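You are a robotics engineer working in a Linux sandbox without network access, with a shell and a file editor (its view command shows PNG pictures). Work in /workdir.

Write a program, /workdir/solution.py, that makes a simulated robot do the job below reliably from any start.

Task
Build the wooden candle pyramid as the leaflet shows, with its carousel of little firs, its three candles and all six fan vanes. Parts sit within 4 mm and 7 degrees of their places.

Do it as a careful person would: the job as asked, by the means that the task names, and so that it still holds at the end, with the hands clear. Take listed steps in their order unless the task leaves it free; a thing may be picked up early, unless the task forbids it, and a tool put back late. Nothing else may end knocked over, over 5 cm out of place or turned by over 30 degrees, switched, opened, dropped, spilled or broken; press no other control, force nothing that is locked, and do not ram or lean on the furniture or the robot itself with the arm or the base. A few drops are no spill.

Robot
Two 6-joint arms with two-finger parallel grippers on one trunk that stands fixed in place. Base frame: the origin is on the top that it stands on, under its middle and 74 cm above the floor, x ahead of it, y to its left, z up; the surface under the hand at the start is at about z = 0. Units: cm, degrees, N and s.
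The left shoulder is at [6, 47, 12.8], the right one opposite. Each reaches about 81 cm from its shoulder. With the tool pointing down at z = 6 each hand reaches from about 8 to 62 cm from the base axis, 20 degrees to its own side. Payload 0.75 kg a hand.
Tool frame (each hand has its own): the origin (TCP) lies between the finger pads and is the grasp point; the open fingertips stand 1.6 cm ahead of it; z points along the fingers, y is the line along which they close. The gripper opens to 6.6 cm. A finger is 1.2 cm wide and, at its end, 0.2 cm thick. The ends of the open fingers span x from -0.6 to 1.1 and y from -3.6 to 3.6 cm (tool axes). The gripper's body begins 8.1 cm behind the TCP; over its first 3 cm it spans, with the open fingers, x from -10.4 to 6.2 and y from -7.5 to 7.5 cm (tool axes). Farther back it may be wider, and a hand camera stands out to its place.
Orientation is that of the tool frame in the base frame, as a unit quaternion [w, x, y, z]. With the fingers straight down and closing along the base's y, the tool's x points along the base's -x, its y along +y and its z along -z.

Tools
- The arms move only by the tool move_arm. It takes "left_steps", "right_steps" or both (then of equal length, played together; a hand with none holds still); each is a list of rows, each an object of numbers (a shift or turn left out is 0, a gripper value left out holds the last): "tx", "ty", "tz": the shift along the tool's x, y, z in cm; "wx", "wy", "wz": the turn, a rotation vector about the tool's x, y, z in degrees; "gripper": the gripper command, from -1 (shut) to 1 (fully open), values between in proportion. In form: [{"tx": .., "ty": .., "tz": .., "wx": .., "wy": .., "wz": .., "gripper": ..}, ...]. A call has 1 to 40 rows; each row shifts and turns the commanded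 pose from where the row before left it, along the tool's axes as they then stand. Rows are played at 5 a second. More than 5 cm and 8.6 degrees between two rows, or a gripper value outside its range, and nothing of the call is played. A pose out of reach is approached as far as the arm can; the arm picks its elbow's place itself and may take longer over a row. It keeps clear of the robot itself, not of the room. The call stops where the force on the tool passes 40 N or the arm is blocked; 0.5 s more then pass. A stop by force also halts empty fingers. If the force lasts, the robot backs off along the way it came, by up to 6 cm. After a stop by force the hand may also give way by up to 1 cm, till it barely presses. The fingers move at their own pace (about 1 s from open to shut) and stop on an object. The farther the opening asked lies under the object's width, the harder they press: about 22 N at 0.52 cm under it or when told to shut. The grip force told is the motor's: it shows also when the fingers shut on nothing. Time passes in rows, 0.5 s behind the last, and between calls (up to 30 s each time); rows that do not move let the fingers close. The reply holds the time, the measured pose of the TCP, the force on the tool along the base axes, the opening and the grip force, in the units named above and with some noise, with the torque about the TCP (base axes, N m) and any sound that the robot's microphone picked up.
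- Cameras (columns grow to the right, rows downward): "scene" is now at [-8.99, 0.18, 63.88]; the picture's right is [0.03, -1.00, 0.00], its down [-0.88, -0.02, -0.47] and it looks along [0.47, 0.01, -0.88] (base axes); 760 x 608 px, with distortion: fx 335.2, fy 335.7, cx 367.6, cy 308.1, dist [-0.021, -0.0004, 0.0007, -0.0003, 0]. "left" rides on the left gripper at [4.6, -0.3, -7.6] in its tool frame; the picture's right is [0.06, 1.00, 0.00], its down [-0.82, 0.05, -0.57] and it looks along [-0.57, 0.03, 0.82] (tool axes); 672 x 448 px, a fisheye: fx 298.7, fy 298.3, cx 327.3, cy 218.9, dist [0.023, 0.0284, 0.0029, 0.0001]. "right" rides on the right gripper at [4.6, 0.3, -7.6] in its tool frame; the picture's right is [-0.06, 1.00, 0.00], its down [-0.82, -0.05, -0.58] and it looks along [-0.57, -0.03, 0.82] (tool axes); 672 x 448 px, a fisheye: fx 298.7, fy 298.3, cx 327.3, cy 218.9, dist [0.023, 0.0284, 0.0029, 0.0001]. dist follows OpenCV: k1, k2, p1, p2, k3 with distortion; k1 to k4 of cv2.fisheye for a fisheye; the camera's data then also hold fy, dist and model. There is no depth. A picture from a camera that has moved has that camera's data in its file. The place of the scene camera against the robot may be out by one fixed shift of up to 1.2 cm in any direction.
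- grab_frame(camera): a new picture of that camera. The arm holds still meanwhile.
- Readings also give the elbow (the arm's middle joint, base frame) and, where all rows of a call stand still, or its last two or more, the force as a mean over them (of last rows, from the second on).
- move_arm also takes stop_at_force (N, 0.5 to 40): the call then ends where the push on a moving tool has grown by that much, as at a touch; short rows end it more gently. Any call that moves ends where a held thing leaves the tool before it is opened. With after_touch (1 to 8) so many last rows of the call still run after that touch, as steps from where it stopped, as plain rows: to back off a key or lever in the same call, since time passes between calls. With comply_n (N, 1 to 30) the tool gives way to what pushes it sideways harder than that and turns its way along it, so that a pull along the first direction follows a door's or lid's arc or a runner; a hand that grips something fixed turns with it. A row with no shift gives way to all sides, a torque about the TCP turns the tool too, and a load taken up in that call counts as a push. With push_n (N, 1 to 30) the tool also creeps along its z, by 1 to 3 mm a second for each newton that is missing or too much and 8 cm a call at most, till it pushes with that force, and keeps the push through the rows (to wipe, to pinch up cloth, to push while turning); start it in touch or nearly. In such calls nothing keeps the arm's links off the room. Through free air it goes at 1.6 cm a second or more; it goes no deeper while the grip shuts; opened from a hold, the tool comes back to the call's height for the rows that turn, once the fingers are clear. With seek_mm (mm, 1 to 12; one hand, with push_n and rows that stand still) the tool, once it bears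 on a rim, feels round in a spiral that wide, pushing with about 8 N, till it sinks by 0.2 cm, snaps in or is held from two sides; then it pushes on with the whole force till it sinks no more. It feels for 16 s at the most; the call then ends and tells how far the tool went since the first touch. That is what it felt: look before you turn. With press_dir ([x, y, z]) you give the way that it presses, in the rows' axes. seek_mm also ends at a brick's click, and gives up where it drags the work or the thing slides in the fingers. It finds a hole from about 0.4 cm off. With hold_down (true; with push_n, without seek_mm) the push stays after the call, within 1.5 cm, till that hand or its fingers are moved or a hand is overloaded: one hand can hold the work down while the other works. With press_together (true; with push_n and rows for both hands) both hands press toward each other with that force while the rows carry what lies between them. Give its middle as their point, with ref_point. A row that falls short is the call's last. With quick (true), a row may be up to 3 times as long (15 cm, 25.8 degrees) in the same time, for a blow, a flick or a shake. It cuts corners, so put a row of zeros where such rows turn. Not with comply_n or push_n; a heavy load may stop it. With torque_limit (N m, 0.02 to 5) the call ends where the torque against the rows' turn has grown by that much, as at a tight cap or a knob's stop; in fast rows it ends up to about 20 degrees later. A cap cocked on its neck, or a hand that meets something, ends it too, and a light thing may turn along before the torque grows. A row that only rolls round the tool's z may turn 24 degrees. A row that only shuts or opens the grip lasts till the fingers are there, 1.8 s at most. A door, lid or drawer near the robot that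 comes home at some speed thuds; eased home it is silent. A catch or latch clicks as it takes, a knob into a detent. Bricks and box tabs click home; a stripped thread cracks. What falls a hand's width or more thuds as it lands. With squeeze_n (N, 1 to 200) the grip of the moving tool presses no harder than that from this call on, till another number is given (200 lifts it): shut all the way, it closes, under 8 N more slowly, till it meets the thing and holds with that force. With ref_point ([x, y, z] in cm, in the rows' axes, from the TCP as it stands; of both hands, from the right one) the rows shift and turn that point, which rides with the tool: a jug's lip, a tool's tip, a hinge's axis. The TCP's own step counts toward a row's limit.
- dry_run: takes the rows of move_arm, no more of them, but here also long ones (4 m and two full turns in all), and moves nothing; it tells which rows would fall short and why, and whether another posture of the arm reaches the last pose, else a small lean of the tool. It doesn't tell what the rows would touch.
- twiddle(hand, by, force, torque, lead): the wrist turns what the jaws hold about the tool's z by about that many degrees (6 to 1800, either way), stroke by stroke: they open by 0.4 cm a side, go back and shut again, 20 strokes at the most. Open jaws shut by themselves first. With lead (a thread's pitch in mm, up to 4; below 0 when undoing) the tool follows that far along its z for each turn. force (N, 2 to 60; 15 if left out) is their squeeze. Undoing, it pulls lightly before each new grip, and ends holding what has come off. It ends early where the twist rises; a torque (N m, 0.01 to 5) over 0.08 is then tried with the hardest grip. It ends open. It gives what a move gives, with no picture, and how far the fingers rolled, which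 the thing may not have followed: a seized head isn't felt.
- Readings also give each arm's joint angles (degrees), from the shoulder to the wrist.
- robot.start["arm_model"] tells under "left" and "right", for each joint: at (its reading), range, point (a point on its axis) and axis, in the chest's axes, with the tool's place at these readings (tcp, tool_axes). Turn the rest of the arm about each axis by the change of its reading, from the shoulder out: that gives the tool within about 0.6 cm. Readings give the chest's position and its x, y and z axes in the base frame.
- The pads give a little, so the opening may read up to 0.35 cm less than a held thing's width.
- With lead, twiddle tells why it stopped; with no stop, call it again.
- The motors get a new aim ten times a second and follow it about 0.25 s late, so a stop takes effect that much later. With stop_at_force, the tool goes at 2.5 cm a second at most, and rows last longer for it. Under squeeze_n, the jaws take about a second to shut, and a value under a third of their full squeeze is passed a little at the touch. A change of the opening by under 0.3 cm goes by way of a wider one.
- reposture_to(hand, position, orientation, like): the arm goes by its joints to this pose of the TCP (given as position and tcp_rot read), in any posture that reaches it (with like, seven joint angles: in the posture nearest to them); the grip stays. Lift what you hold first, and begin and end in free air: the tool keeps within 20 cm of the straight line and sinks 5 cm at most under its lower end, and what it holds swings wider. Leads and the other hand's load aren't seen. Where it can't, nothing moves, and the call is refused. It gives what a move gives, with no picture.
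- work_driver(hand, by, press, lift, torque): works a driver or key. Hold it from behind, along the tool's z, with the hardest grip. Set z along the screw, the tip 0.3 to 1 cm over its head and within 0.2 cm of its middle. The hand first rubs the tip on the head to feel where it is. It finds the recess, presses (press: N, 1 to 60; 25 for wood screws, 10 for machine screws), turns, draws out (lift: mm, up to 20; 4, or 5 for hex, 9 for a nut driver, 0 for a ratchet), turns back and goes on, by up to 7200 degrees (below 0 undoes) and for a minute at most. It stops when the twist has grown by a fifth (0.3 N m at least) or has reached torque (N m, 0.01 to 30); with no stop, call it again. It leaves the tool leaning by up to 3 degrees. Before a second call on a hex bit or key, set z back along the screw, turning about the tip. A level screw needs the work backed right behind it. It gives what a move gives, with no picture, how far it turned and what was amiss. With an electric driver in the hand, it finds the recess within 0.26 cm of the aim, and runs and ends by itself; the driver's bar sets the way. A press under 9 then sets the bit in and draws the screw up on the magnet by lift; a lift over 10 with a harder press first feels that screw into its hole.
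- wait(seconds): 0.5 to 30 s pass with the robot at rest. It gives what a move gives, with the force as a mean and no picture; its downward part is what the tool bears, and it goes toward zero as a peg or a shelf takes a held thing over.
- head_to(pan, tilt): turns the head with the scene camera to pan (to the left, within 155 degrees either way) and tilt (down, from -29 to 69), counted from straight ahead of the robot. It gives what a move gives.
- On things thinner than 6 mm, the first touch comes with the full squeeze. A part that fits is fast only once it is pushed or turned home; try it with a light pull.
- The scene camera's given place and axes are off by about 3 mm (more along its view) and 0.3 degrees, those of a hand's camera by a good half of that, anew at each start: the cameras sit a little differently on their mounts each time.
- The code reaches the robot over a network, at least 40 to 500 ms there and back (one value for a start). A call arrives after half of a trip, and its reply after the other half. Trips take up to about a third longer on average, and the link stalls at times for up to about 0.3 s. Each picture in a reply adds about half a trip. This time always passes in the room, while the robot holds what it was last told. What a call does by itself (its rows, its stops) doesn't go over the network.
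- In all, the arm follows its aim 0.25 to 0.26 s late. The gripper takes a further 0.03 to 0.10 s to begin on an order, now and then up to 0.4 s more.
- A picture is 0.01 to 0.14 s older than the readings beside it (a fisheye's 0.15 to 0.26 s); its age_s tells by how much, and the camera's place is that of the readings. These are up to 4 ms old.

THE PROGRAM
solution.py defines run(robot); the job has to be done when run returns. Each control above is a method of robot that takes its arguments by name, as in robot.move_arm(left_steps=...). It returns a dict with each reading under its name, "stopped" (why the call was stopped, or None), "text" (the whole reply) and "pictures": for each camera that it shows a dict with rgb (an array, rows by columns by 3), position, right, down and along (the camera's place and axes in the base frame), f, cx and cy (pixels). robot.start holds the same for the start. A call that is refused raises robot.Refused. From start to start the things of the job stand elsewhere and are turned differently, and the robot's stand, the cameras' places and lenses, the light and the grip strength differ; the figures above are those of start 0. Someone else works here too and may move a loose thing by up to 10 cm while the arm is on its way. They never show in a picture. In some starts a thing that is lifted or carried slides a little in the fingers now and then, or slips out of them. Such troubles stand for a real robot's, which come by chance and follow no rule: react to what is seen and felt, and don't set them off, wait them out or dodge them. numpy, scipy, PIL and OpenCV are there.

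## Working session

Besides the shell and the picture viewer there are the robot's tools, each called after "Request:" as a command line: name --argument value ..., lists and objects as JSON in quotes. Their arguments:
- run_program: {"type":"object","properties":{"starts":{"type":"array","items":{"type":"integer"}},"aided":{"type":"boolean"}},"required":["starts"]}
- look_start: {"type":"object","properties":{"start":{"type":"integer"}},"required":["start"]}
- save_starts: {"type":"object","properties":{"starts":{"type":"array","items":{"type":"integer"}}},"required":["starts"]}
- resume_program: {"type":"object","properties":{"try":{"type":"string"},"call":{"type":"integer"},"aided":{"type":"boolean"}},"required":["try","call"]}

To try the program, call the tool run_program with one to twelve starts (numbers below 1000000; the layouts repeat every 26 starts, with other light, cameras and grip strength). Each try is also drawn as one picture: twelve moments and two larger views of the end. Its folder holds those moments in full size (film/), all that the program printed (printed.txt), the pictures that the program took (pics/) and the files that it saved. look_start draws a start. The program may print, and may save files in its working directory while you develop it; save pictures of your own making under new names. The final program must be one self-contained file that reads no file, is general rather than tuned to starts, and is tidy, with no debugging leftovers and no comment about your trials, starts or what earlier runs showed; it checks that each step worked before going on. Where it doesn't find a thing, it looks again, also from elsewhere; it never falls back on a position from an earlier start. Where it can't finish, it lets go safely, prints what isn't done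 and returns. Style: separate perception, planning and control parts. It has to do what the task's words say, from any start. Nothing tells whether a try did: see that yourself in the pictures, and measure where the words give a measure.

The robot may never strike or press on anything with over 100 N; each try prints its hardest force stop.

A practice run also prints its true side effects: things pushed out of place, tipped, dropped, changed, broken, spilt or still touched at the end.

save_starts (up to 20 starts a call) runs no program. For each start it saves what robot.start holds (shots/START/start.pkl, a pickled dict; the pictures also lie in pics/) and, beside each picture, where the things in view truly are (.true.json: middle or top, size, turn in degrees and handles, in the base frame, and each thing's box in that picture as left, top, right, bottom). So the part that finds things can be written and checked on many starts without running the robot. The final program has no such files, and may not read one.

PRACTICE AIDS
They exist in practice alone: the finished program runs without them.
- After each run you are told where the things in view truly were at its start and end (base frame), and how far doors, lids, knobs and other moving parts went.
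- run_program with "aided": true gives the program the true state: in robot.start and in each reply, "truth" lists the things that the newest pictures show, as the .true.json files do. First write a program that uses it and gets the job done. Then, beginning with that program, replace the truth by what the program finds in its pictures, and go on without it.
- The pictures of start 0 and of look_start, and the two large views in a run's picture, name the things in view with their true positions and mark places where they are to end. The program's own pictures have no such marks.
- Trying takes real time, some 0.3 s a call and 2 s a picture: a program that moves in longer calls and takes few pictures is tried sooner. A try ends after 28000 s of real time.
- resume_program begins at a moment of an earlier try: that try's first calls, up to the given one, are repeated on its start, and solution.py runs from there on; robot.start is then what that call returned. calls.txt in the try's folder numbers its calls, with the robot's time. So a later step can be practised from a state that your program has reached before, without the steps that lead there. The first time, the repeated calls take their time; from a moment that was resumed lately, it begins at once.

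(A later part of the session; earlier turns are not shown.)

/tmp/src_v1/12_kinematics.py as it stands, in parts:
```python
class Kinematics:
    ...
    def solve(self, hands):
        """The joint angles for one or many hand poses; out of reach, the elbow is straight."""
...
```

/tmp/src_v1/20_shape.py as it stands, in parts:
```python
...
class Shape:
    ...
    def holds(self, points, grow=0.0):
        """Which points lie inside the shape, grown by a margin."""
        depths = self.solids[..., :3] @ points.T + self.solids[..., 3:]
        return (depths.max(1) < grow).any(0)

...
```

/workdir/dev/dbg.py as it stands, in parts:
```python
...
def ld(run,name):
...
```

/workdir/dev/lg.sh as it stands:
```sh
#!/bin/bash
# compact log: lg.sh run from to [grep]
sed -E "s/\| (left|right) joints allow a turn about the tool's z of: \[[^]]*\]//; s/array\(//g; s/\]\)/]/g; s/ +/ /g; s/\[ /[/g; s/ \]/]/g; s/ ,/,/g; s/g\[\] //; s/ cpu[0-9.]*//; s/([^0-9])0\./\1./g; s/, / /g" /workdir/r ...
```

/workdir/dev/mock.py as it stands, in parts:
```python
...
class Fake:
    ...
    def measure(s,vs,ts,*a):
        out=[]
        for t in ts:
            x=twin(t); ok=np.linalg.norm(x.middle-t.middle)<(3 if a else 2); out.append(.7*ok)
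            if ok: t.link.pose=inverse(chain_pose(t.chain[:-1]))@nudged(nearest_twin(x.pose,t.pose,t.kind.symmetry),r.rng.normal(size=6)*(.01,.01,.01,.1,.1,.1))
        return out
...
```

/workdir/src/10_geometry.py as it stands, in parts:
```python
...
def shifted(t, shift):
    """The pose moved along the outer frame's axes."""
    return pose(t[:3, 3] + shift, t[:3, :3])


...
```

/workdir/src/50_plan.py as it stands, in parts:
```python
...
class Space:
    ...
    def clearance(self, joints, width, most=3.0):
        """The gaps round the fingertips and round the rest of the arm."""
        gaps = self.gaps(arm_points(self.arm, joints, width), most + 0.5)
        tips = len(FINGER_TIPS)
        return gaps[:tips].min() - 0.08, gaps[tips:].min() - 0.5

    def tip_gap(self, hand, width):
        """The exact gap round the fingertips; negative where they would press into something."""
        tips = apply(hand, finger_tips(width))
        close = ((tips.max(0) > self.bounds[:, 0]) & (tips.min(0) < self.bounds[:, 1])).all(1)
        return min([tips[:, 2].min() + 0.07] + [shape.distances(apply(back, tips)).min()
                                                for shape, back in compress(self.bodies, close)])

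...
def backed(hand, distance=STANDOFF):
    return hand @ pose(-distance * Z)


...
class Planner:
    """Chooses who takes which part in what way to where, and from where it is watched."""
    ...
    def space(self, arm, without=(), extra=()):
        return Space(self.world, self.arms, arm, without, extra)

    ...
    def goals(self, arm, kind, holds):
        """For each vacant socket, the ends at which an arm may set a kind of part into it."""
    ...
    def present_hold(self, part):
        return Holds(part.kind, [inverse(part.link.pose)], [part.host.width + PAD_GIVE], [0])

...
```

Request:
run_program --starts '[0,3,7,8,9,11,12,14]' --aided true

```text
start 0: the program ran to its end; ended at 1385 s after 671 calls; force stops 0; side effects: py vane is still touched; picture: runs/010_start0/film.png
truly, at the start (base frame, cm): pyramid base middle [33.8, 5.5, 1.8], turned -90.0 degrees; spindle middle [40.2, -8.5, 9.4], turned -92.0 degrees; carousel disc middle [21.5, -26.5, 1.4], turned 58.0 degrees; three-armed yoke middle [54.8, -25.0, 1.4], turned 1.0 degrees; fan hub middle [35.4, -16.6, 2.4], turned -5.0 degrees; little fir middle [18.6, 20.8, 2.7], turned -80.0 degrees; pillar middle [24.1, -7.9, 7.4], turned -92.0 degrees; pyramid candle middle [40.5, 21.5, 3.9], turned -90.0 degrees; little fir middle [47.9, 17.3, 2.7], turned 69.0 degrees; pillar middle [29.4, -8.1, 7.4], turned -92.0 degrees; pyramid candle middle [45.8, 21.5, 3.9], turned -90.0 degrees; little fir middle [47.6, 0.9, 2.7], turned -24.0 degrees; pillar middle [34.7, -8.2, 7.4], turned -92.0 degrees; pyramid candle middle [51.1, 21.5, 3.9], turned -90.0 degrees; fan vane middle [22.5, 41.3, 0.7], turned -32.0 degrees; fan vane middle [13.6, -8.6, 0.7], turned -103.0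 degrees
truly, at the end (base frame, cm): pyramid base middle [34.0, 5.7, 1.8], turned -90.0 degrees; spindle middle [33.9, 5.6, 9.2], turned -138.0 degrees; carousel disc middle [34.0, 5.6, 4.8], turned -97.0 degrees; three-armed yoke middle [33.2, 7.0, 12.9], turned 30.0 degrees; fan hub middle [23.9, 43.5, 3.4], turned -74.0 degrees; little fir middle [30.8, 6.0, 6.6], turned -106.0 degrees; pillar middle [30.7, 11.3, 6.8], turned -70.0 degrees; pyramid candle middle [25.7, 5.7, 5.3], turned -90.0 degrees; little fir middle [36.0, 8.1, 6.6], turned -54.0 degrees; pyramid candle middle [38.2, 12.8, 5.3], turned 172.0 degrees; little fir middle [35.2, 2.7, 6.6], turned -30.0 degrees; pillar middle [30.7, -0.1, 6.8], turned -100.0 degrees; pyramid candle middle [38.1, -1.5, 5.3], turned -101.0 degrees; fan vane middle [25.9, 37.4, 1.7], turned -73.0 degrees; fan vane middle [18.6, 44.4, 7.1], turned 170.0 degrees; fan vane middle [28.1, 48.5, 2.2], turned 51.0 degrees
Setback: the spindle is not seen where it should be
Setback: the spindle is not seen where it should be
Setback: the spindle is not seen where it should be
Setback: the vane does not go in
Setback: a vane is not in its place
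Setback: a vane is not in its place
Setback: a hub is not in its place
Not fitted: 1 x hub, 6 x vane
calls 671 t 1384.9

start 3: the program ran to its end; ended at 409 s after 174 calls; force stops 1, the hardest at 45 N; side effects: py stand is still touched; py pillar is still touched; py pillar is still touched; picture: runs/010_start3/film.png
truly, at the start (base frame, cm): pyramid base middle [36.1, 5.6, 1.8], turned -95.0 degrees; spindle middle [37.3, -12.4, 9.4], turned -91.0 degrees; carousel disc middle [32.2, -23.4, 1.4], turned -151.0 degrees; three-armed yoke middle [49.1, -26.4, 1.4], turned -180.0 degrees; fan hub middle [44.3, -10.7, 2.4], turned -77.0 degrees; little fir middle [15.2, 1.8, 2.7], turned 118.0 degrees; pillar middle [21.2, -12.1, 7.4], turned -91.0 degrees; pyramid candle middle [34.5, 22.5, 3.9], turned -86.0 degrees; little fir middle [37.4, 44.6, 2.7], turned 150.0 degrees; pillar middle [26.5, -12.1, 7.4], turned -91.0 degrees; pyramid candle middle [39.8, 22.8, 3.9], turned -86.0 degrees; little fir middle [17.3, 10.1, 2.7], turned -5.0 degrees; pillar middle [31.8, -12.2, 7.4], turned -91.0 degrees; pyramid candle middle [45.1, 23.2, 3.9], turned -86.0 degrees; fan vane middle [3.9, 22.9, 0.7], turned 92.0 degrees; fan vane middle [22.5, 47.2, 0.7], turned -165.0 degrees
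truly, at the end (base frame, cm): pyramid base middle [36.3, 6.0, 1.8], turned -95.0 degrees; spindle middle [36.3, 6.0, 9.2], turned -170.0 degrees; carousel disc middle [36.3, 5.9, 4.8], turned 146.0 degrees; three-armed yoke middle [49.1, -26.4, 1.4], turned -180.0 degrees; fan hub middle [44.3, -10.7, 2.4], turned -77.0 degrees; little fir middle [33.1, 6.2, 6.6], turned 0.0 degrees; pillar middle [22.0, -7.9, 7.6], turned -94.0 degrees; pyramid candle middle [34.5, 22.5, 3.9], turned -86.0 degrees; little fir middle [38.1, 8.5, 6.6], turned -139.0 degrees; pillar middle [26.4, -8.1, 7.6], turned -97.0 degrees; pyramid candle middle [39.8, 22.8, 3.9], turned -86.0 degrees; little fir middle [34.6, -22.3, 1.0], turned -36.0 degrees; pillar middle [33.8, -8.4, 7.5], turned -98.0 degrees; pyramid candle middle [45.1, 23.2, 3.9], turned -86.0 degrees; fan vane middle [3.9, 22.9, 0.7], turned 92.0 degrees; fan vane middle [22.5, 47.2, 0.7], turned -165.0 degrees
Setback: stopped in row 15 (right hand): the force on the tool passed its limit at 45 N (the readings are from after the stop); the commanded pose is now the measured one
Setback: the right arm has no free way
Setback: the right arm has no free way
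Setback: the right arm has no free way
Setback: the right arm has no free way
Stopped: the right arm has no free way
Not fitted: 1 x fir, 3 x pillar, 1 x yoke, 3 x candle, 1 x hub, 6 x vane
calls 174 t 409.1

start 7: the program ran to its end; ended at 1101 s after 527 calls; force stops 0; side effects: none; picture: runs/010_start7/film.png
truly, at the start (base frame, cm): pyramid base middle [28.8, 10.5, 1.8], turned -90.0 degrees; spindle middle [28.9, -5.0, 9.4], turned -94.0 degrees; carousel disc middle [17.3, -15.5, 1.4], turned -84.0 degrees; three-armed yoke middle [34.4, -19.5, 1.4], turned -95.0 degrees; fan hub middle [44.4, 0.7, 2.4], turned -179.0 degrees; little fir middle [13.5, 21.4, 2.7], turned -54.0 degrees; pillar middle [12.9, -3.8, 7.4], turned -94.0 degrees; pyramid candle middle [35.4, 26.5, 3.9], turned -90.0 degrees; little fir middle [30.6, 30.6, 2.3], turned 122.0 degrees; pillar middle [18.2, -4.2, 7.4], turned -94.0 degrees; pyramid candle middle [40.7, 26.5, 3.9], turned -90.0 degrees; little fir middle [10.8, 28.8, 2.7], turned -72.0 degrees; pillar middle [23.5, -4.5, 7.4], turned -94.0 degrees; pyramid candle middle [46.0, 26.5, 3.9], turned -90.0 degrees; fan vane middle [19.8, 40.7, 2.6], turned 94.0 degrees; fan vane middle [2.0, 29.8, 0.7], turned 132.0 degrees
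truly, at the end (base frame, cm): pyramid base middle [28.8, 10.5, 1.8], turned -90.0 degrees; spindle middle [28.8, 10.5, 9.2], turned -137.0 degrees; carousel disc middle [28.8, 10.5, 4.8], turned 143.0 degrees; three-armed yoke middle [28.0, 9.1, 12.9], turned 150.0 degrees; fan hub middle [28.7, 10.5, 18.4], turned 149.0 degrees; little fir middle [30.1, 7.5, 6.6], turned -52.0 degrees; pillar middle [25.5, 16.2, 6.8], turned 141.0 degrees; pyramid candle middle [33.0, 17.6, 5.3], turned 151.0 degrees; little fir middle [25.7, 10.9, 6.6], turned 25.0 degrees; pillar middle [35.5, 10.5, 6.8], turned -128.0 degrees; pyramid candle middle [20.6, 10.5, 5.3], turned -51.0 degrees; little fir middle [30.7, 13.0, 6.6], turned 104.0 degrees; pillar middle [25.6, 4.8, 6.8], turned 141.0 degrees; pyramid candle middle [33.0, 3.3, 5.3], turned -20.0 degrees; fan vane middle [34.4, 7.0, 18.4], turned -31.0 degrees; fan vane middle [28.9, 17.1, 18.4], turned 89.0 degrees
The pyramid is built.
calls 527 t 1100.8

start 8: the program ran to its end; ended at 946 s after 418 calls; force stops 1, the hardest at 62 N; side effects: none; picture: runs/010_start8/film.png
truly, at the start (base frame, cm): pyramid base middle [36.1, 4.0, 1.8], turned -86.0 degrees; spindle middle [42.2, -10.9, 9.4], turned -88.0 degrees; carousel disc middle [13.3, -22.2, 1.4], turned -91.0 degrees; three-armed yoke middle [38.0, -24.8, 1.4], turned -78.0 degrees; fan hub middle [49.1, -11.1, 2.4], turned -99.0 degrees; little fir middle [16.2, -8.8, 2.7], turned 132.0 degrees; pillar middle [26.2, -11.3, 7.4], turned -88.0 degrees; pyramid candle middle [41.1, 19.8, 3.9], turned -98.0 degrees; little fir middle [27.8, 15.0, 0.9], turned 157.0 degrees; pillar middle [31.5, -11.1, 7.4], turned -88.0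 degrees; pyramid candle middle [46.4, 19.1, 3.9], turned -98.0 degrees; little fir middle [14.8, 18.4, 2.7], turned 148.0 degrees; pillar middle [36.8, -11.0, 7.4], turned -88.0 degrees; pyramid candle middle [51.7, 18.3, 3.9], turned -98.0 degrees; fan vane middle [12.3, 0.2, 0.7], turned 175.0 degrees; fan vane middle [29.2, 34.3, 0.7], turned 172.0 degrees
truly, at the end (base frame, cm): pyramid base middle [36.2, 4.1, 1.8], turned -86.0 degrees; spindle middle [36.2, 4.1, 9.2], turned -132.0 degrees; carousel disc middle [36.2, 4.1, 4.8], turned 151.0 degrees; three-armed yoke middle [38.0, -24.8, 1.4], turned -78.0 degrees; fan hub middle [49.1, -11.1, 2.4], turned -99.0 degrees; little fir middle [37.9, 1.4, 6.6], turned -148.0 degrees; pillar middle [26.0, -11.3, 7.4], turned -87.0 degrees; pyramid candle middle [41.2, 19.8, 3.9], turned -98.0 degrees; little fir middle [37.8, 6.9, 6.6], turned -142.0 degrees; pillar middle [33.3, -1.8, 6.8], turned -114.0 degrees; pyramid candle middle [46.5, 19.1, 3.9], turned -98.0 degrees; little fir middle [33.1, 4.0, 6.6], turned -111.0 degrees; pillar middle [32.6, 9.5, 6.8], turned -126.0 degrees; pyramid candle middle [51.7, 18.4, 3.9], turned -98.0 degrees; fan vane middle [12.3, 0.2, 0.7], turned 175.0 degrees; fan vane middle [29.2, 34.3, 0.7], turned 172.0 degrees
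Setback: stopped in row 24 (left hand): the force on the tool passed its limit at 62 N (the readings are from after the stop); the commanded pose is now the measured one
Setback: the pillar is not where it was
Setback: the pillar is not where it was
Setback: the pillar is not where it was
Setback: no pillar is found that can be taken
Setback: no pillar is found that can be taken
Setback: no pillar is found that can be taken
Setback: no pillar is found that can be taken
Setback: no pillar is found that can be taken
Not fitted: 1 x pillar, 1 x yoke, 3 x candle, 1 x hub, 6 x vane
calls 418 t 945.8

start 9: the program ran to its end; ended at 916 s after 438 calls; force stops 0; side effects: none; picture: runs/010_start9/film.png
truly, at the start (base frame, cm): pyramid base middle [32.3, 4.1, 1.8], turned -92.0 degrees; spindle middle [49.0, -10.2, 9.4], turned -86.0 degrees; carousel disc middle [26.7, -23.6, 1.4], turned 152.0 degrees; three-armed yoke middle [41.7, -26.3, 1.4], turned 91.0 degrees; fan hub middle [48.6, 3.6, 2.4], turned 82.0 degrees; little fir middle [15.4, 22.3, 0.9], turned -131.0 degrees; pillar middle [33.0, -11.3, 7.4], turned -86.0 degrees; pyramid candle middle [38.5, 21.1, 3.9], turned -90.0 degrees; little fir middle [15.3, 24.5, 2.7], turned -10.0 degrees; pillar middle [38.3, -10.9, 7.4], turned -86.0 degrees; pyramid candle middle [43.8, 21.2, 3.9], turned -90.0 degrees; little fir middle [15.3, 13.5, 2.7], turned 105.0 degrees; pillar middle [43.6, -10.5, 7.4], turned -86.0 degrees; pyramid candle middle [49.1, 21.2, 3.9], turned -90.0 degrees; fan vane middle [24.5, 35.4, 2.6], turned 90.0 degrees; fan vane middle [29.8, 35.4, 2.6], turned 90.0 degrees
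truly, at the end (base frame, cm): pyramid base middle [32.4, 4.1, 1.8], turned -92.0 degrees; spindle middle [32.3, 4.1, 9.2], turned -138.0 degrees; carousel disc middle [32.4, 4.1, 4.8], turned 32.0 degrees; three-armed yoke middle [31.5, 2.7, 12.9], turned 147.0 degrees; fan hub middle [14.7, -11.6, 2.4], turned 121.0 degrees; little fir middle [33.8, 6.9, 6.6], turned 41.0 degrees; pillar middle [39.0, 3.8, 6.8], turned 10.0 degrees; pyramid candle middle [36.8, 11.0, 5.3], turned 158.0 degrees; little fir middle [29.2, 4.0, 6.6], turned -11.0 degrees; pillar middle [28.8, -1.5, 6.8], turned -23.0 degrees; pyramid candle middle [24.1, 4.4, 5.3], turned -53.0 degrees; little fir middle [34.1, 1.4, 6.6], turned 156.0 degrees; pillar middle [29.3, 10.0, 6.8], turned -143.0 degrees; pyramid candle middle [36.2, -3.3, 5.3], turned 168.0 degrees; fan vane middle [24.5, 35.4, 2.6], turned 90.0 degrees; fan vane middle [29.8, 35.4, 2.6], turned 90.0 degrees
Setback: the hub is not where it was
Setback: the spindle is not seen where it should be
Setback: the spindle is not seen where it should be
Setback: the spindle is not seen where it should be
Not fitted: 1 x hub, 6 x vane
calls 438 t 916.1

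start 11: the program ran to its end; ended at 975 s after 537 calls; force stops 0; side effects: none; picture: runs/010_start11/film.png
truly, at the start (base frame, cm): pyramid base middle [24.9, 5.9, 1.8], turned 5.0 degrees; spindle middle [29.7, -9.7, 9.4], turned -85.0 degrees; carousel disc middle [26.1, -23.0, 1.4], turned -34.0 degrees; three-armed yoke middle [41.9, -20.3, 1.4], turned -89.0 degrees; fan hub middle [45.6, -5.7, 2.4], turned -109.0 degrees; little fir middle [21.4, 21.2, 2.7], turned -42.0 degrees; pillar middle [13.6, -10.9, 7.4], turned -85.0 degrees; pyramid candle middle [40.5, 21.5, 3.9], turned -90.0 degrees; little fir middle [50.7, 6.1, 2.7], turned 47.0 degrees; pillar middle [18.9, -10.5, 7.4], turned -85.0 degrees; pyramid candle middle [45.8, 21.5, 3.9], turned -90.0 degrees; little fir middle [16.7, 24.6, 2.7], turned 157.0 degrees; pillar middle [24.2, -10.0, 7.4], turned -85.0 degrees; pyramid candle middle [51.1, 21.5, 3.9], turned -90.0 degrees; fan vane middle [24.5, 35.4, 2.6], turned 90.0 degrees; fan vane middle [29.8, 35.4, 2.6], turned 90.0 degrees
truly, at the end (base frame, cm): pyramid base middle [24.9, 5.8, 1.8], turned 4.0 degrees; spindle middle [24.8, 5.8, 9.2], turned -12.0 degrees; carousel disc middle [24.9, 5.8, 4.8], turned -86.0 degrees; three-armed yoke middle [26.3, 5.2, 12.9], turned -116.0 degrees; fan hub middle [24.8, 5.8, 18.4], turned -29.0 degrees; little fir middle [26.3, 8.7, 6.6], turned -85.0 degrees; pillar middle [24.4, 12.4, 6.8], turned -137.0 degrees; pyramid candle middle [31.8, 10.4, 5.3], turned 144.0 degrees; pillar middle [19.4, 2.1, 6.8], turned -10.0 degrees; pyramid candle middle [25.5, -2.5, 5.3], turned 84.0 degrees; little fir middle [21.7, 5.6, 6.6], turned -146.0 degrees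; pillar middle [30.8, 2.9, 6.8], turned -34.0 degrees; pyramid candle middle [17.4, 9.4, 5.3], turned -127.0 degrees; fan vane middle [30.6, 2.6, 18.4], turned -29.0 degrees; fan vane middle [19.1, 2.5, 18.4], turned -149.0 degrees; fan vane middle [19.0, 9.1, 18.4], turned 151.0 degrees
The pyramid is built.
calls 537 t 975.4

start 12: the program ran to its end; ended at 1255 s after 570 calls; force stops 0; side effects: none; picture: runs/010_start12/film.png
truly, at the start (base frame, cm): pyramid base middle [37.6, 5.0, 1.8], turned -102.0 degrees; spindle middle [31.7, -10.6, 9.4], turned -88.0 degrees; carousel disc middle [26.1, -25.7, 1.4], turned 69.0 degrees; three-armed yoke middle [44.4, -24.5, 1.4], turned 7.0 degrees; fan hub middle [48.5, -11.5, 2.4], turned -77.0 degrees; little fir middle [16.5, 11.6, 2.7], turned 21.0 degrees; pillar middle [15.7, -11.0, 7.4], turned -88.0 degrees; pyramid candle middle [40.4, 21.5, 3.9], turned -90.0 degrees; little fir middle [45.7, 44.5, 2.7], turned 30.0 degrees; pillar middle [21.0, -10.8, 7.4], turned -88.0 degrees; pyramid candle middle [45.7, 21.5, 3.9], turned -90.0 degrees; little fir middle [18.2, 16.5, 2.7], turned -106.0 degrees; pillar middle [26.3, -10.7, 7.4], turned -88.0 degrees; pyramid candle middle [51.0, 21.5, 3.9], turned -90.0 degrees; fan vane middle [11.1, 33.5, 0.7], turned 65.0 degrees; fan vane middle [27.4, 33.4, 2.6], turned 92.0 degrees
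truly, at the end (base frame, cm): pyramid base middle [37.7, 6.8, 1.8], turned -102.0 degrees; spindle middle [37.7, 6.8, 9.2], turned -167.0 degrees; carousel disc middle [37.7, 6.8, 4.8], turned 25.0 degrees; three-armed yoke middle [37.2, 8.4, 12.9], turned 18.0 degrees; fan hub middle [37.7, 6.8, 18.4], turned -81.0 degrees; little fir middle [34.6, 7.1, 6.6], turned -61.0 degrees; pillar middle [33.3, 1.9, 6.8], turned -73.0 degrees; pyramid candle middle [29.6, 8.4, 5.3], turned -65.0 degrees; little fir middle [39.5, 9.4, 6.6], turned -154.0 degrees; pillar middle [44.2, 5.5, 6.8], turned 178.0 degrees; pyramid candle middle [40.3, -1.1, 5.3], turned -122.0 degrees; little fir middle [39.1, 4.0, 6.6], turned -83.0 degrees; pillar middle [35.7, 13.1, 6.8], turned 21.0 degrees; pyramid candle middle [43.2, 13.0, 5.3], turned 146.0 degrees; fan vane middle [43.9, 4.3, 18.4], turned -21.0 degrees; fan vane middle [32.5, 2.6, 18.4], turned -141.0 degrees
Setback: the vane is far from where it was meant to be
The pyramid is built.
calls 570 t 1254.5

start 14: the program ran to its end; ended at 1507 s after 671 calls; force stops 2, the hardest at 52 N; side effects: none; picture: runs/010_start14/film.png
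truly, at the start (base frame, cm): pyramid base middle [34.8, 6.3, 1.8], turned -92.0 degrees; spindle middle [42.8, -12.7, 9.4], turned -100.0 degrees; carousel disc middle [10.2, -9.6, 1.4], turned 13.0 degrees; three-armed yoke middle [40.9, -24.9, 1.4], turned -93.0 degrees; fan hub middle [49.6, -12.9, 2.4], turned -92.0 degrees; little fir middle [18.1, 30.1, 2.7], turned 89.0 degrees; pillar middle [27.0, -9.9, 7.4], turned -100.0 degrees; pyramid candle middle [40.4, 21.5, 3.9], turned -90.0 degrees; little fir middle [27.0, 14.0, 1.0], turned -44.0 degrees; pillar middle [32.2, -10.8, 7.4], turned -100.0 degrees; pyramid candle middle [45.7, 21.5, 3.9], turned -90.0 degrees; little fir middle [43.2, 44.9, 2.7], turned -11.0 degrees; pillar middle [37.4, -11.6, 7.4], turned -100.0 degrees; pyramid candle middle [51.0, 21.5, 3.9], turned -90.0 degrees; fan vane middle [30.5, 42.0, 0.7], turned 48.0 degrees; fan vane middle [11.2, 19.7, 0.7], turned -97.0 degrees
truly, at the end (base frame, cm): pyramid base middle [34.9, 6.3, 1.8], turned -92.0 degrees; spindle middle [34.9, 6.3, 9.2], turned -147.0 degrees; carousel disc middle [34.9, 6.3, 4.8], turned 41.0 degrees; three-armed yoke middle [34.1, 7.7, 12.9], turned 28.0 degrees; fan hub middle [34.9, 6.3, 18.4], turned 27.0 degrees; little fir middle [37.0, 3.9, 6.6], turned -8.0 degrees; pillar middle [41.5, 6.0, 6.8], turned 168.0 degrees; pyramid candle middle [38.8, -1.1, 5.3], turned -82.0 degrees; little fir middle [31.8, 5.6, 6.6], turned -109.0 degrees; pillar middle [31.8, 12.1, 6.8], turned -70.0 degrees; pyramid candle middle [39.3, 13.3, 5.3], turned 159.0 degrees; little fir middle [35.9, 9.2, 6.6], turned 25.0 degrees; pillar middle [31.3, 0.7, 6.8], turned -173.0 degrees; pyramid candle middle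 [26.6, 6.5, 5.3], turned -127.0 degrees; fan vane middle [40.8, 9.3, 18.4], turned 27.0 degrees; fan vane middle [40.4, 2.7, 18.4], turned -33.0 degrees
Setback: stopped in row 9 (left hand): the force on the tool passed its limit at 52 N (the readings are from after the stop); the commanded pose is now the measured one
Setback: stopped in row 9 (left hand): the force on the tool passed its limit at 40 N (the readings are from after the stop); the commanded pose is now the measured one
Setback: the spindle is not seen where it should be
Setback: the spindle is not seen where it should be
Setback: the spindle is not seen where it should be
Setback: the vane is far from where it was meant to be
The pyramid is built.
calls 671 t 1506.5
```

View /workdir/runs/010_start7/film.png

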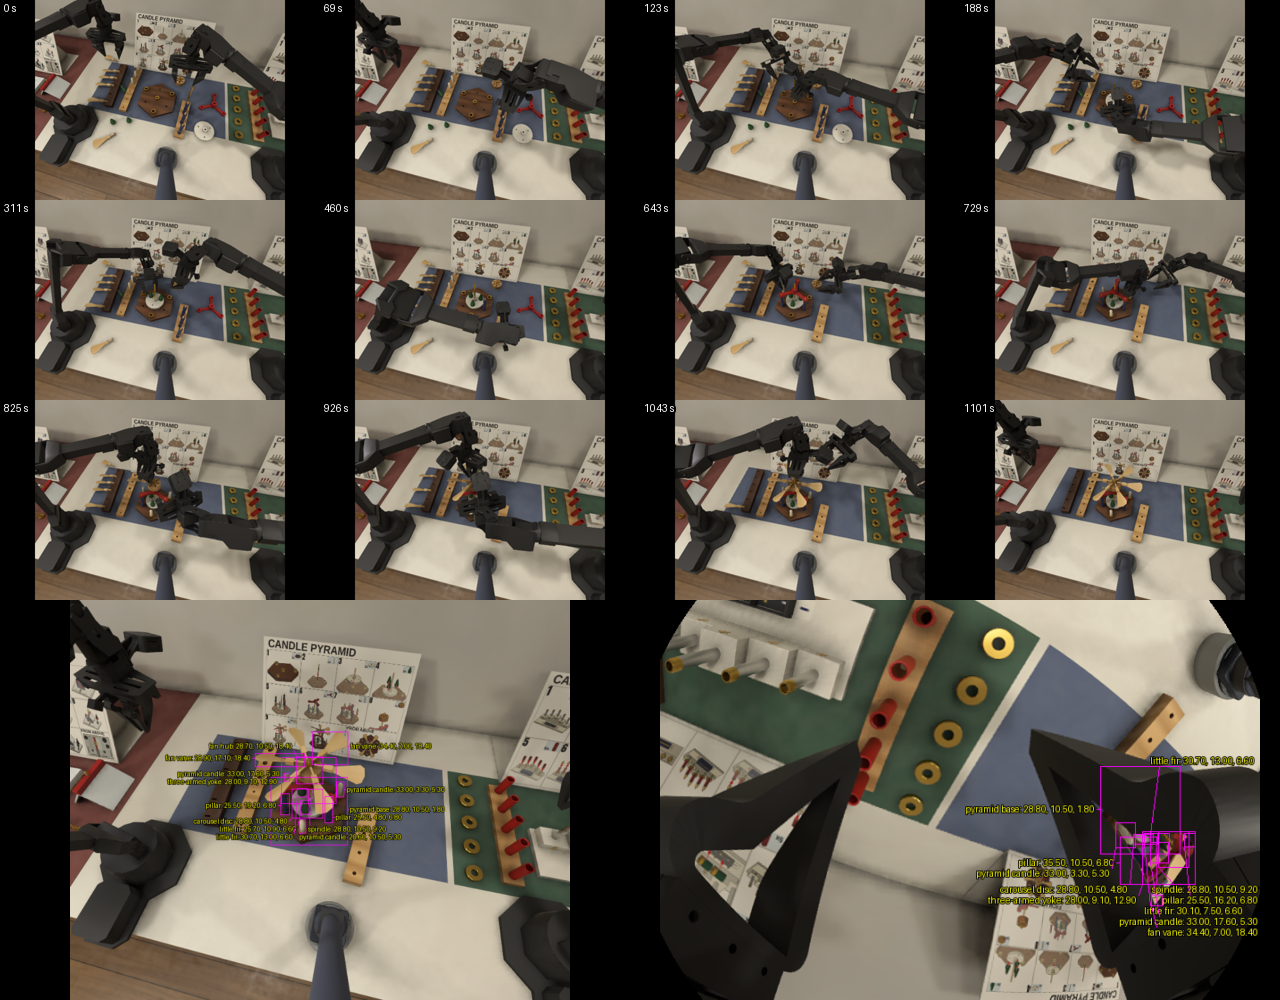

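```bash
cd /workdir/dev; for n in 0 3 8 9 12 14; do echo == $n; ./lg.sh 010_start$n 0 9999 'SETBACK|FORGET|GONE|ROUTE' | cut -c1-125 | awk '{k=$3 $4 $5 $6; if (k!=p) print; p=k}' | head -12; done
```

```text
== 0
[26 84s] FORGET fir@[18.95 21.64 -.] tilt.1 yaw-0
[26 84s] FORGET fir@[48.2 18.09 -.] tilt.1 yaw0
[26 84s] FORGET fir@[46.81 1.53 1.56] tilt103.3 yaw-176
[26 84s] FORGET vane@[14.28 -2.67 .2] tilt32.3 yaw-103
[26 84s] FORGET vane@[18.98 10.42 .2] tilt32.3 yaw-158
[26 84s] FORGET vane@[18.29 44.2 .2] tilt32.6 yaw-31
[26 84s] FORGET vane@[57.7 40.95 .2] tilt32.3 yaw-106
[26 84s] FORGET disc@[21.72 -25.72 .] tilt.1 yaw88
[52 130s] review GONE ['yoke@[55.35 -26.38 .04] tilt.1 yaw91']
[104 244s] review GONE ['hub@[35.87 -16.33 .02] tilt.3 yaw55']
[161 383s] review GONE ['yoke@[55.35 -26.38 .04] tilt.1 yaw91']
[299 647s] review GONE ['vane@[40.43 30.6 1.24] tilt3.3 yaw91']
== 3
[26 82s] FORGET fir@[14.15 1.94 -.] tilt.0 yaw-0
[26 82s] FORGET fir@[17.05 10.53 .12] tilt36.1 yaw-159
[26 82s] FORGET fir@[36.22 44.82 .] tilt.1 yaw0
[26 82s] FORGET vane@[3.78 18.1 .2] tilt32.3 yaw92
[26 82s] FORGET vane@[26.17 49.48 .2] tilt32.0 yaw-166
[26 82s] FORGET vane@[46.11 39.34 .2] tilt32.5 yaw-48
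[26 82s] FORGET disc@[31.28 -23.27 .] tilt.1 yaw-1
[78 175s] review GONE ['fir@[36.75 44.57 .] tilt.0 yaw0']
[173 408s] SETBACK stopped in row 15 (right hand): the force on the tool passed its limit at 45 N (the readings are from afte
[174 409s] ROUTE right None
[174 409s] SETBACK the right arm has no free way | l n4 F[-3.6 1.3 -3.4] w3.24 gf.0 stops so far: 1 the hardest at 45 N
[174 409s] ROUTE right None
== 8
[26 91s] FORGET fir@[16.52 -8.02 .] tilt.1 yaw-0
[26 91s] FORGET fir@[15.08 19.55 .] tilt.1 yaw-0
[26 91s] FORGET fir@[28.67 18.62 1.56] tilt103.3 yaw80
[26 91s] FORGET vane@[10.37 25.16 .2] tilt32.2 yaw47
[26 91s] FORGET vane@[30.56 42.43 .2] tilt32.3 yaw87
[26 91s] FORGET vane@[17.69 1.43 .2] tilt32.3 yaw175
[26 91s] FORGET vane@[34.85 35.8 .2] tilt32.4 yaw172
[26 91s] FORGET disc@[13.62 -21.61 .01] tilt.5 yaw60
[94 236s] review GONE ['pillar@[25.69 -11.16 1.32] tilt.3 yaw91']
[168 434s] SETBACK stopped in row 24 (left hand): the force on the tool passed its limit at 62 N (the readings are from after
[191 477s] review GONE ['pillar@[43.57 -11.47 1.3] tilt1.8 yaw90' 'yoke@[35.97 -25.35 .08] tilt.2 yaw11']
[194 497s] FORGET pillar@[33. -11.49 1.29] tilt.3 yaw90
== 9
[26 84s] FORGET fir@[15.02 13.1 -.] tilt.1 yaw0
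[26 84s] FORGET fir@[15.04 24.15 -.] tilt.0 yaw-0
[26 84s] FORGET fir@[17.85 21.91 1.56] tilt103.3 yaw-1
[26 84s] FORGET vane@[16.86 34.94 .2] tilt32.2 yaw-165
[26 84s] FORGET vane@[54.9 35.97 .2] tilt32.4 yaw73
[26 84s] FORGET disc@[26.44 -24.28 .] tilt.4 yaw61
[101 254s] review GONE ['vane@[23.78 30.01 1.23] tilt3.4 yaw91' 'vane@[29.07 30.02 1.24] tilt3.2 yaw90']
[125 306s] review GONE ['vane@[34.34 30.03 1.24] tilt3.4 yaw90' 'vane@[39.66 30.03 1.25] tilt3.5 yaw90']
[149 355s] review GONE ['pillar@[32.22 -11.57 1.3] tilt.5 yaw93' 'pillar@[37.5 -11.28 1.32] tilt.7 yaw93']
[227 527s] review GONE ['pillar@[28.23 -1.84 .75] tilt.0 yaw158']
[313 670s] review GONE ['vane@[29.06 30. 1.24] tilt3.2 yaw90' 'vane@[34.34 30. 1.24] tilt3.4 yaw90' 'vane@[39.65 29.99 1.25] 
[341 722s] review GONE ['vane@[53.98 36.01 .2] tilt32.4 yaw72']
== 12
[26 87s] FORGET fir@[18.26 16.47 -.] tilt.2 yaw0
[26 87s] FORGET fir@[16.57 11.58 -.] tilt.1 yaw-0
[26 87s] FORGET fir@[46. 44.81 .] tilt.1 yaw0
[26 87s] FORGET vane@[9.85 28.63 .2] tilt32.2 yaw66
[26 87s] FORGET vane@[58.83 34.12 .2] tilt32.3 yaw33
[26 87s] FORGET disc@[26.14 -25.71 -.] tilt.4 yaw99
[77 190s] review GONE ['vane@[28.13 28.5 1.24] tilt2.8 yaw91' 'vane@[33.41 28.62 1.26] tilt3.1 yaw90']
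[181 440s] review GONE ['vane@[38.7 28.74 1.28] tilt2.9 yaw90']
[261 603s] review GONE ['vane@[28.13 28.5 1.24] tilt2.8 yaw91']
[317 722s] review GONE ['vane@[43.98 28.87 1.28] tilt2.8 yaw90']
[346 778s] review GONE ['vane@[38.64 28.72 1.24] tilt4.7 yaw92' 'vane@[43.98 28.87 1.28] tilt2.8 yaw90']
[522 1142s] SETBACK the vane is far from where it was meant to be | l n2 F[3.4 -4.9 11.6] w.35 gf28.9 
== 14
[26 88s] FORGET fir@[18.35 30.78 -.] tilt.1 yaw-0
[26 88s] FORGET fir@[43.53 45.58 .] tilt.0 yaw0
[26 88s] FORGET fir@[27.95 17.09 1.56] tilt103.2 yaw76
[26 88s] FORGET vane@[11.3 25.44 .2] tilt32.2 yaw-98
[26 88s] FORGET vane@[9.13 9.61 .2] tilt32.3 yaw-66
[26 88s] FORGET vane@[54.06 36.54 .2] tilt32.4 yaw59
[26 88s] FORGET vane@[28.09 38.4 .2] tilt32.3 yaw49
[26 88s] FORGET disc@[10.41 -9.2 .] tilt.2 yaw43
[108 271s] review GONE ['pillar@[26.91 -9.85 1.33] tilt.6 yaw81']
[132 354s] review GONE ['vane@[40.08 30.56 1.26] tilt3.2 yaw89' 'vane@[45.36 30.56 1.26] tilt3.2 yaw89' 'vane@[8.65 9.13 .2] 
[148 415s] SETBACK stopped in row 9 (left hand): the force on the tool passed its limit at 52 N (the readings are from after 
[320 800s] review GONE ['vane@[28.13 37.21 .2] tilt32.4 yaw52']
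```

```bash
cd /workdir/dev; ./lg.sh 010_start3 128 174 '=====|plan|delivery|watch|confirm|review|discover|ROUTE|SETBACK' | cut -c1-210 | head -22;  ./lg.sh 010_start3 170 173 'mv' | cut -c1-200; echo; ./lg.sh 010_start8 155 169 '=====|plan|delivery|watch|confirm|review|discover|mv|hold|SETB' | cut -c1-210; echo; ./lg.sh 010_start14 132 149 '=====|plan|delivery|watch|confirm|mv|hold|SETB' | cut -c1-210
```

```text
[133 306s] confirm True fir@[5.88 -35.48 .53] tilt93.0 yaw68 moved 5.94
[133 306s] ===== fir 2 0
[135 309s] confirm True fir@[7.08 -34.32 1.56] tilt103.4 yaw55 moved 1.31
[135 309s] review [] []
[135 309s] plan fir@[36.75 44.57 .] tilt.0 yaw0 left w2.45 cost 1.57 to [37.5 8.5 3.88] q [[13. 32. 101. -28. 77. 147.] [-39. 31. 93. -48. 40. 84.]]
[137 319s] confirm True fir@[36.93 44.67 .01] tilt1.1 yaw0 moved .16
[137 319s] plan fir@[36.93 44.67 .01] tilt1.1 yaw0 left w2.45 cost 1.11 to [37.5 8.5 3.88] q [[13. 31. 101. -27. 76. 146.] [-39. 31. 93. -48. 40. 84.]]
[142 330s] delivery fir@[37.08 44.74 1.67] tilt1.2 yaw-1 left w2.46 cost 6.79 to [37.5 8.5 3.88] q [[-50. 26. 101. -2. 16. 1.]]
[144 344s] watch 2 [37.82 -1.9 13.79]
[157 362s] ===== fir 3 0
[159 365s] review [] []
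[159 365s] plan fir@[7.08 -34.32 1.56] tilt103.4 yaw55 right w2.45 cost 13.33 to [18.92 -25.79 1.66] RELAY q [[78. -1. 139. -1. 62. 104.] [57. 6. 128. 9. 45. -86.]]
[162 379s] confirm True fir@[6.4 -35.09 1.51] tilt103.9 yaw55 moved 1.03
[162 379s] plan fir@[6.4 -35.09 1.51] tilt103.9 yaw55 right w2.45 cost 19.75 to [8.38 -26.82 1.66] RELAY q [[79. -3. 141. . 62. 105.] [85. -2. 137. -9. 46. 95.]]
[168 389s] delivery fir@[6.6 -35.09 2.67] tilt103.8 yaw-31 right w2.48 cost 8.58 to [23.82 -25.53 1.66] RELAY q [[53. 10. 122. -10. 46. 91.]]
[173 408s] SETBACK stopped in row 15 (right hand): the force on the tool passed its limit at 45 N (the readings are from after the stop); the commanded pose is now the measured one | r n16 g[.66] F[1.2 5.5 3.8]
[174 409s] ROUTE right None
[174 409s] ROUTE right None
[174 409s] SETBACK the right arm has no free way | l n4 F[-3.6 1.3 -3.4] w3.24 gf.0 stops so far: 1 the hardest at 45 N
[174 409s] ROUTE right None
[174 409s] ROUTE right None
[174 409s] SETBACK the right arm has no free way | l n4 F[-3.6 1.3 -3.4] w3.24 gf.0 stops so far: 1 the hardest at 45 N
[172 404s] mv r n25 F[2.2 3.8 .1] w2.36 gf30.3 at [24.32 -26.35 5.72]

[156 397s] confirm True pillar@[36.37 -11.43 1.34] tilt1.8 yaw90 moved .31
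[156 397s] review [] []
[156 397s] plan fir@[28.17 17.33 1.56] tilt103.2 yaw79 left w2.45 cost 4.36 to [37.57 6.62 3.85] q [[-69. 42. 83. 26. 81. 22.] [-33. 39. 103. -103. 55. 140.]]
[157 404s] mv r n16 F[3.5 1.9 2.4] w3.21 gf.1 at [24.63 -36.32 27.8]
[158 410s] mv l n19 g[.65] F[-2.8 5.2 .3] w5.49 gf.0 at [26.49 12.87 5.39]
[159 410s] confirm True fir@[28.18 17.35 1.56] tilt101.6 yaw79 moved .07
[159 410s] plan fir@[28.18 17.35 1.56] tilt101.6 yaw79 left w2.45 cost 3.76 to [37.57 6.62 3.85] q [[-69. 41. 84. 25. 79. 22.] [-33. 39. 103. -103. 55. 140.]]
[160 413s] mv l n3 g[.08] F[1.4 -5.7 -1.2] w3.60 gf.1 at [26.75 13.5 4.34]
[161 415s] mv l n4 F[.6 -1.3 2.0] w3.60 gf.0 at [27.75 14.9 2.33]
[162 416s] mv l n2 F[.3 -.6 2.6] w3.60 gf.1 at [27.66 15. 2.07]
[163 417s] mv l n1 g[-1.0] F[1.0 -.4 4.1] w2.34 gf25.9 at [27.67 15.01 1.99]
[164 419s] mv l n3 F[.3 1.6 -2.9] w2.34 gf25.9 at [27.64 15.09 3.23]
[165 419s] hold w2.34 moved in hand [.14 . .08 -.63 -1.34 .]
[165 419s] delivery fir@[28.24 17.35 2.84] tilt103.3 yaw-99 left w2.46 cost 10.68 to [8.38 18.18 1.66] RELAY q [[-63. 24. 112. -30. 65. -41.]]
[166 428s] mv l n21 F[1.8 -3.6 -1.5] w2.34 gf26.4 at [10.82 17.99 3.59]
[167 428s] hold w2.34 moved in hand [-.2 -.05 .07 -.42 1.5 .]
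[168 434s] SETBACK stopped in row 24 (left hand): the force on the tool passed its limit at 62 N (the readings are from after the stop); the commanded pose is now the measured one | l n40 F[-.6 -1.1 3.8] w2.34 
[169 435s] mv l n1 g[-1.0] F[.8 .1 3.8] w2.34 gf26.0 stops so far: 1 the hardest at 62 N at [11.25 17.77 3.72]

[132 354s] confirm False vane@[40.08 30.56 1.26] tilt3.2 yaw89 moved .00
[132 354s] confirm False vane@[45.36 30.56 1.26] tilt3.2 yaw89 moved .00
[132 354s] confirm False vane@[8.65 9.13 .2] tilt32.4 yaw-65 moved .00
[132 354s] plan fir@[27.55 16.2 .7] tilt69.8 yaw-132 left w2.00 cost 5.94 to [31.41 6.46 3.86] q [[-78. 27. 110. 53. 49. -17.] [-78. 50. 68. 53. 88. -122.]]
[133 367s] mv r n24 F[2.3 2.1 2.8] w6.59 gf.0 at [24.7 -36.37 28.02]
[134 376s] mv l n35 g[.52] F[-.1 -2.3 2.9] w5.00 gf.1 at [22.88 13.66 5.82]
[135 376s] confirm True fir@[27.39 16.67 1.58] tilt103.2 yaw83 moved .80
[135 376s] plan fir@[27.39 16.67 1.58] tilt103.2 yaw83 left w2.45 cost 22.72 to [20.64 43.85 1.66] RELAY q [[-70. 27. 103. 30. 53. 17.] [-1. -. 136. -7. 56. -22.]]
[136 382s] mv l n6 g[.65] F[-1.8 5.0 -.2] w5.50 gf.0 at [24.46 14.35 5.8]
[137 382s] confirm True fir@[27.41 16.69 1.59] tilt103.2 yaw83 moved .02
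[137 382s] plan fir@[27.41 16.69 1.59] tilt103.2 yaw83 left w2.45 cost 23.14 to [20.64 43.85 1.66] RELAY q [[-70. 27. 103. 30. 53. 17.] [-1. -. 136. -7. 56. -22.]]
[138 387s] mv l n2 g[.08] F[-.6 -1.5 1.5] w3.60 gf.0 at [24.97 14.3 4.98]
[139 389s] mv l n5 F[-3.5 .3 8.8] w3.57 gf.2 at [25.96 14.71 2.27]
[140 390s] mv l n2 F[-4.6 5.3 5.4] w3.58 gf.0 at [25.98 14.74 2.23]
[141 391s] mv l n1 g[-1.0] F[-.5 2.6 .7] w2.32 gf33.6 at [26.34 14.89 2.12]
[142 393s] mv l n3 F[-1.0 .1 -2.9] w2.32 gf33.1 at [26.34 15.01 3.43]
[143 393s] hold w2.32 moved in hand [.1 .04 .18 .57 .15 .]
[143 393s] delivery fir@[27.16 16.8 2.96] tilt103.4 yaw-104 left w2.44 cost 8.38 to [17.58 34.97 1.66] RELAY q [[-28. -2. 138. -13. 53. -42.]]
[144 402s] mv l n26 F[-.4 -1.4 2.6] w2.32 gf33.4 at [19.46 35.48 3.73]
[145 402s] hold w2.32 moved in hand [-. . .01 -.46 .24 .]
[147 413s] mv l n24 F[.5 -1.4 -.2] w2.32 gf32.6 | left hand out of reach approached as far as the arm can: row 19 (row 19: the arm would meet the robot's body; short by .1 cm and 3.0 degrees) left joints allow 
[148 415s] SETBACK stopped in row 9 (left hand): the force on the tool passed its limit at 52 N (the readings are from after the stop); the commanded pose is now the measured one | l n20 g[.65] F[2.1 -3.2 -.4] 
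[149 418s] mv l n11 F[-.4 -1.8 -2.8] w4.58 gf.1 stops so far: 1 the hardest at 52 N at [24.58 43.14 27.62]
```

```bash
cd /workdir/dev; ./lg.sh 010_start3 28 133 '=====|plan|delivery|confirm.*fir|discover' | cut -c1-200 | head -24; cat > t28.py <<'E'
from dbg import *
E,vs,ts,a=ld('010_start3','0142_measure'); P=Planner(E.arms,E.world); part=ts[0]; arm=part.host
for stage in (0,1):
    if stage: E.measure(vs,ts)
    for end in sum(P.goals(arm,part.kind,P.present_hold(part)),[]):
        i=end.costs[0].argmin(); h=end.hands[0,i]; w=end.holds.widths[0]
        print(end.where[:3,3],end.costs[0,i],arm.kin.solve(h))
        for hh,ww in [(h,w+.8),(backed(h,1.5),w+.8),(backed(h),w+.8),(shifted(h,end.rise*Z),w)]: print('   ',end.space.tip_gap(hh,ww),end.space.clearance(arm.kin.solve(hh),ww))
E
python3 t28.py
```

```text
[28 83s] discover ['fir@[15.09 1.66 -.] tilt.1 yaw-0' 'fir@[36.75 44.57 .] tilt.0 yaw0' 'fir@[17.17 9.91 -.] tilt.1 yaw-0' 'vane@[4.63 17.62 .2] tilt32.4 yaw93' 'vane@[26.58 49.04 .2] tilt32.0 yaw-165
[28 83s] plan spindle@[37.19 -12.24 .61] tilt.3 yaw90 right w.80 cost .62 to [36.03 5.7 .41] q [[36. 37. 74. 31. 73. -104.] [61. 46. 60. -4. 44. 8.]]
[30 94s] plan spindle@[36.24 -12.28 .61] tilt1.4 yaw88 right w.80 cost .18 to [36.03 5.7 .41] q [[36. 36. 77. 33. 72. -104.] [61. 46. 60. -4. 44. 8.]]
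[35 101s] delivery spindle@[35.89 -12.52 3.39] tilt2.1 yaw89 right w.80 cost .00 to [36.03 5.7 .41] q [[61. 46. 59. -4. 46. 8.]]
[52 124s] ===== disc 1 0
[54 127s] plan disc@[32.54 -23.44 .] tilt.1 yaw-0 right w2.00 cost 1.59 to [35.78 5.61 3.48] q [[20. 45. 87. 39. 91. -145.] [50. 44. 80. 80. 33. -103.]]
[56 136s] plan disc@[31.22 -23.09 .01] tilt.8 yaw-2 right w2.00 cost 1.08 to [35.78 5.61 3.48] q [[21. 43. 91. 41. 89. -144.] [50. 44. 80. 80. 33. -103.]]
[62 144s] delivery disc@[31.23 -23.2 1.61] tilt1.1 yaw-2 right w1.94 cost .85 to [35.78 5.61 3.48] q [[50. 45. 80. 80. 33. -103.]]
[76 173s] ===== fir 1 0
[78 175s] confirm False fir@[36.75 44.57 .] tilt.0 yaw0 moved .00
[78 175s] plan fir@[15.09 1.66 -.] tilt.1 yaw-0 right w2.45 cost 1.39 to [32.82 5.49 3.9] q [[65. 48. 71. 40. 70. -113.] [68. 42. 75. -29. 32. 45.]]
[81 197s] confirm True fir@[14.62 1.34 -.01] tilt.6 yaw0 moved .55
[81 197s] plan fir@[14.62 1.34 -.01] tilt.6 yaw0 right w2.45 cost 1.10 to [32.82 5.49 3.9] q [[65. 48. 72. 40. 70. -112.] [68. 42. 75. -29. 32. 45.]]
[86 215s] delivery fir@[14.7 1.08 1.18] tilt1.7 yaw0 right w2.42 cost 4.41 to [32.82 5.49 3.9] q [[68. 42. 74. -30. 32. 45.]]
[117 259s] ===== fir 2 0
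[119 262s] plan fir@[17.17 9.91 -.] tilt.1 yaw-0 right w2.45 cost 1.45 to [37.46 2.94 3.89] q [[83. 46. 72. -20. 35. 36.] [49. 52. 52. 29. 63. -71.]]
[121 271s] confirm True fir@[16.83 9.34 -.03] tilt1.1 yaw-0 moved .61
[121 271s] plan fir@[16.83 9.34 -.03] tilt1.1 yaw-0 right w2.45 cost 1.19 to [37.46 2.94 3.89] q [[83. 45. 73. -18. 36. 35.] [49. 52. 52. 29. 63. -71.]]
[127 284s] delivery fir@[16.76 9.38 1.22] tilt1.4 yaw-0 right w2.48 cost 12.04 to [6.53 -32.18 .1] RELAY q [[60. 3. 139. 23. 62. -151.]]
[133 306s] confirm True fir@[5.88 -35.48 .53] tilt93.0 yaw68 moved 5.94
[133 306s] ===== fir 2 0
[37.46  2.94  3.89] 0.10574857594592395 [-63.81  36.51  83.69  43.14  38.38 -72.95]
    -0.23846611531353093 (np.float64(-0.006791369657460647), np.float64(-0.3336974481776174))
    -0.3023048470070785 (np.float64(-0.006435488972855757), np.float64(-0.46749399005939674))
    -0.3063427275236386 (np.float64(-0.011737974681706495), np.float64(0.08304549542499917))
    -0.32115135125281685 (np.float64(0.023284195239721417), np.float64(-0.24927694727351507))
[37.5   8.5   3.88] 0.13321215168577583 [-39.2   31.07  92.74 -47.64  40.47  84.26]
    0.16786714624210353 (np.float64(0.1223154470684961), np.float64(2.30462511214676))
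    1.3498832766521782 (np.float64(1.2733183190176125), np.float64(3.0))
    7.9869033667488525 (np.float64(3.2947722894931695), np.float64(3.0))
    1.3979726518968043 (np.float64(1.6962599886738745), np.float64(2.6215677803340536))
[37.46  2.94  3.89] 0.09712139975292752 [-63.13  36.78  83.02  40.92  37.95 -71.  ]
    0.030314318884263503 (np.float64(0.010524772563369297), np.float64(-0.33205489596478216))
    -0.23792204518694862 (np.float64(0.026180568028164333), np.float64(-0.4692071737191826))
    -0.29956632400990735 (np.float64(-0.04455689672487147), np.float64(-0.2132640680703336))
    -0.14998470754681326 (np.float64(0.05510015358527727), np.float64(-0.3217779410310223))
[37.5   8.5   3.88] 0.12424413056772708 [-39.56  31.77  91.38 -45.84  41.43  81.8 ]
    0.04970143685811523 (np.float64(0.04129228115331547), np.float64(1.919209196413823))
    1.2455477129164723 (np.float64(1.220738653222499), np.float64(3.0))
    7.917090770541486 (np.float64(3.2206479273680015), np.float64(3.0))
    1.3098853480719654 (np.float64(1.4358967105883096), np.float64(2.2932901360251123))
```

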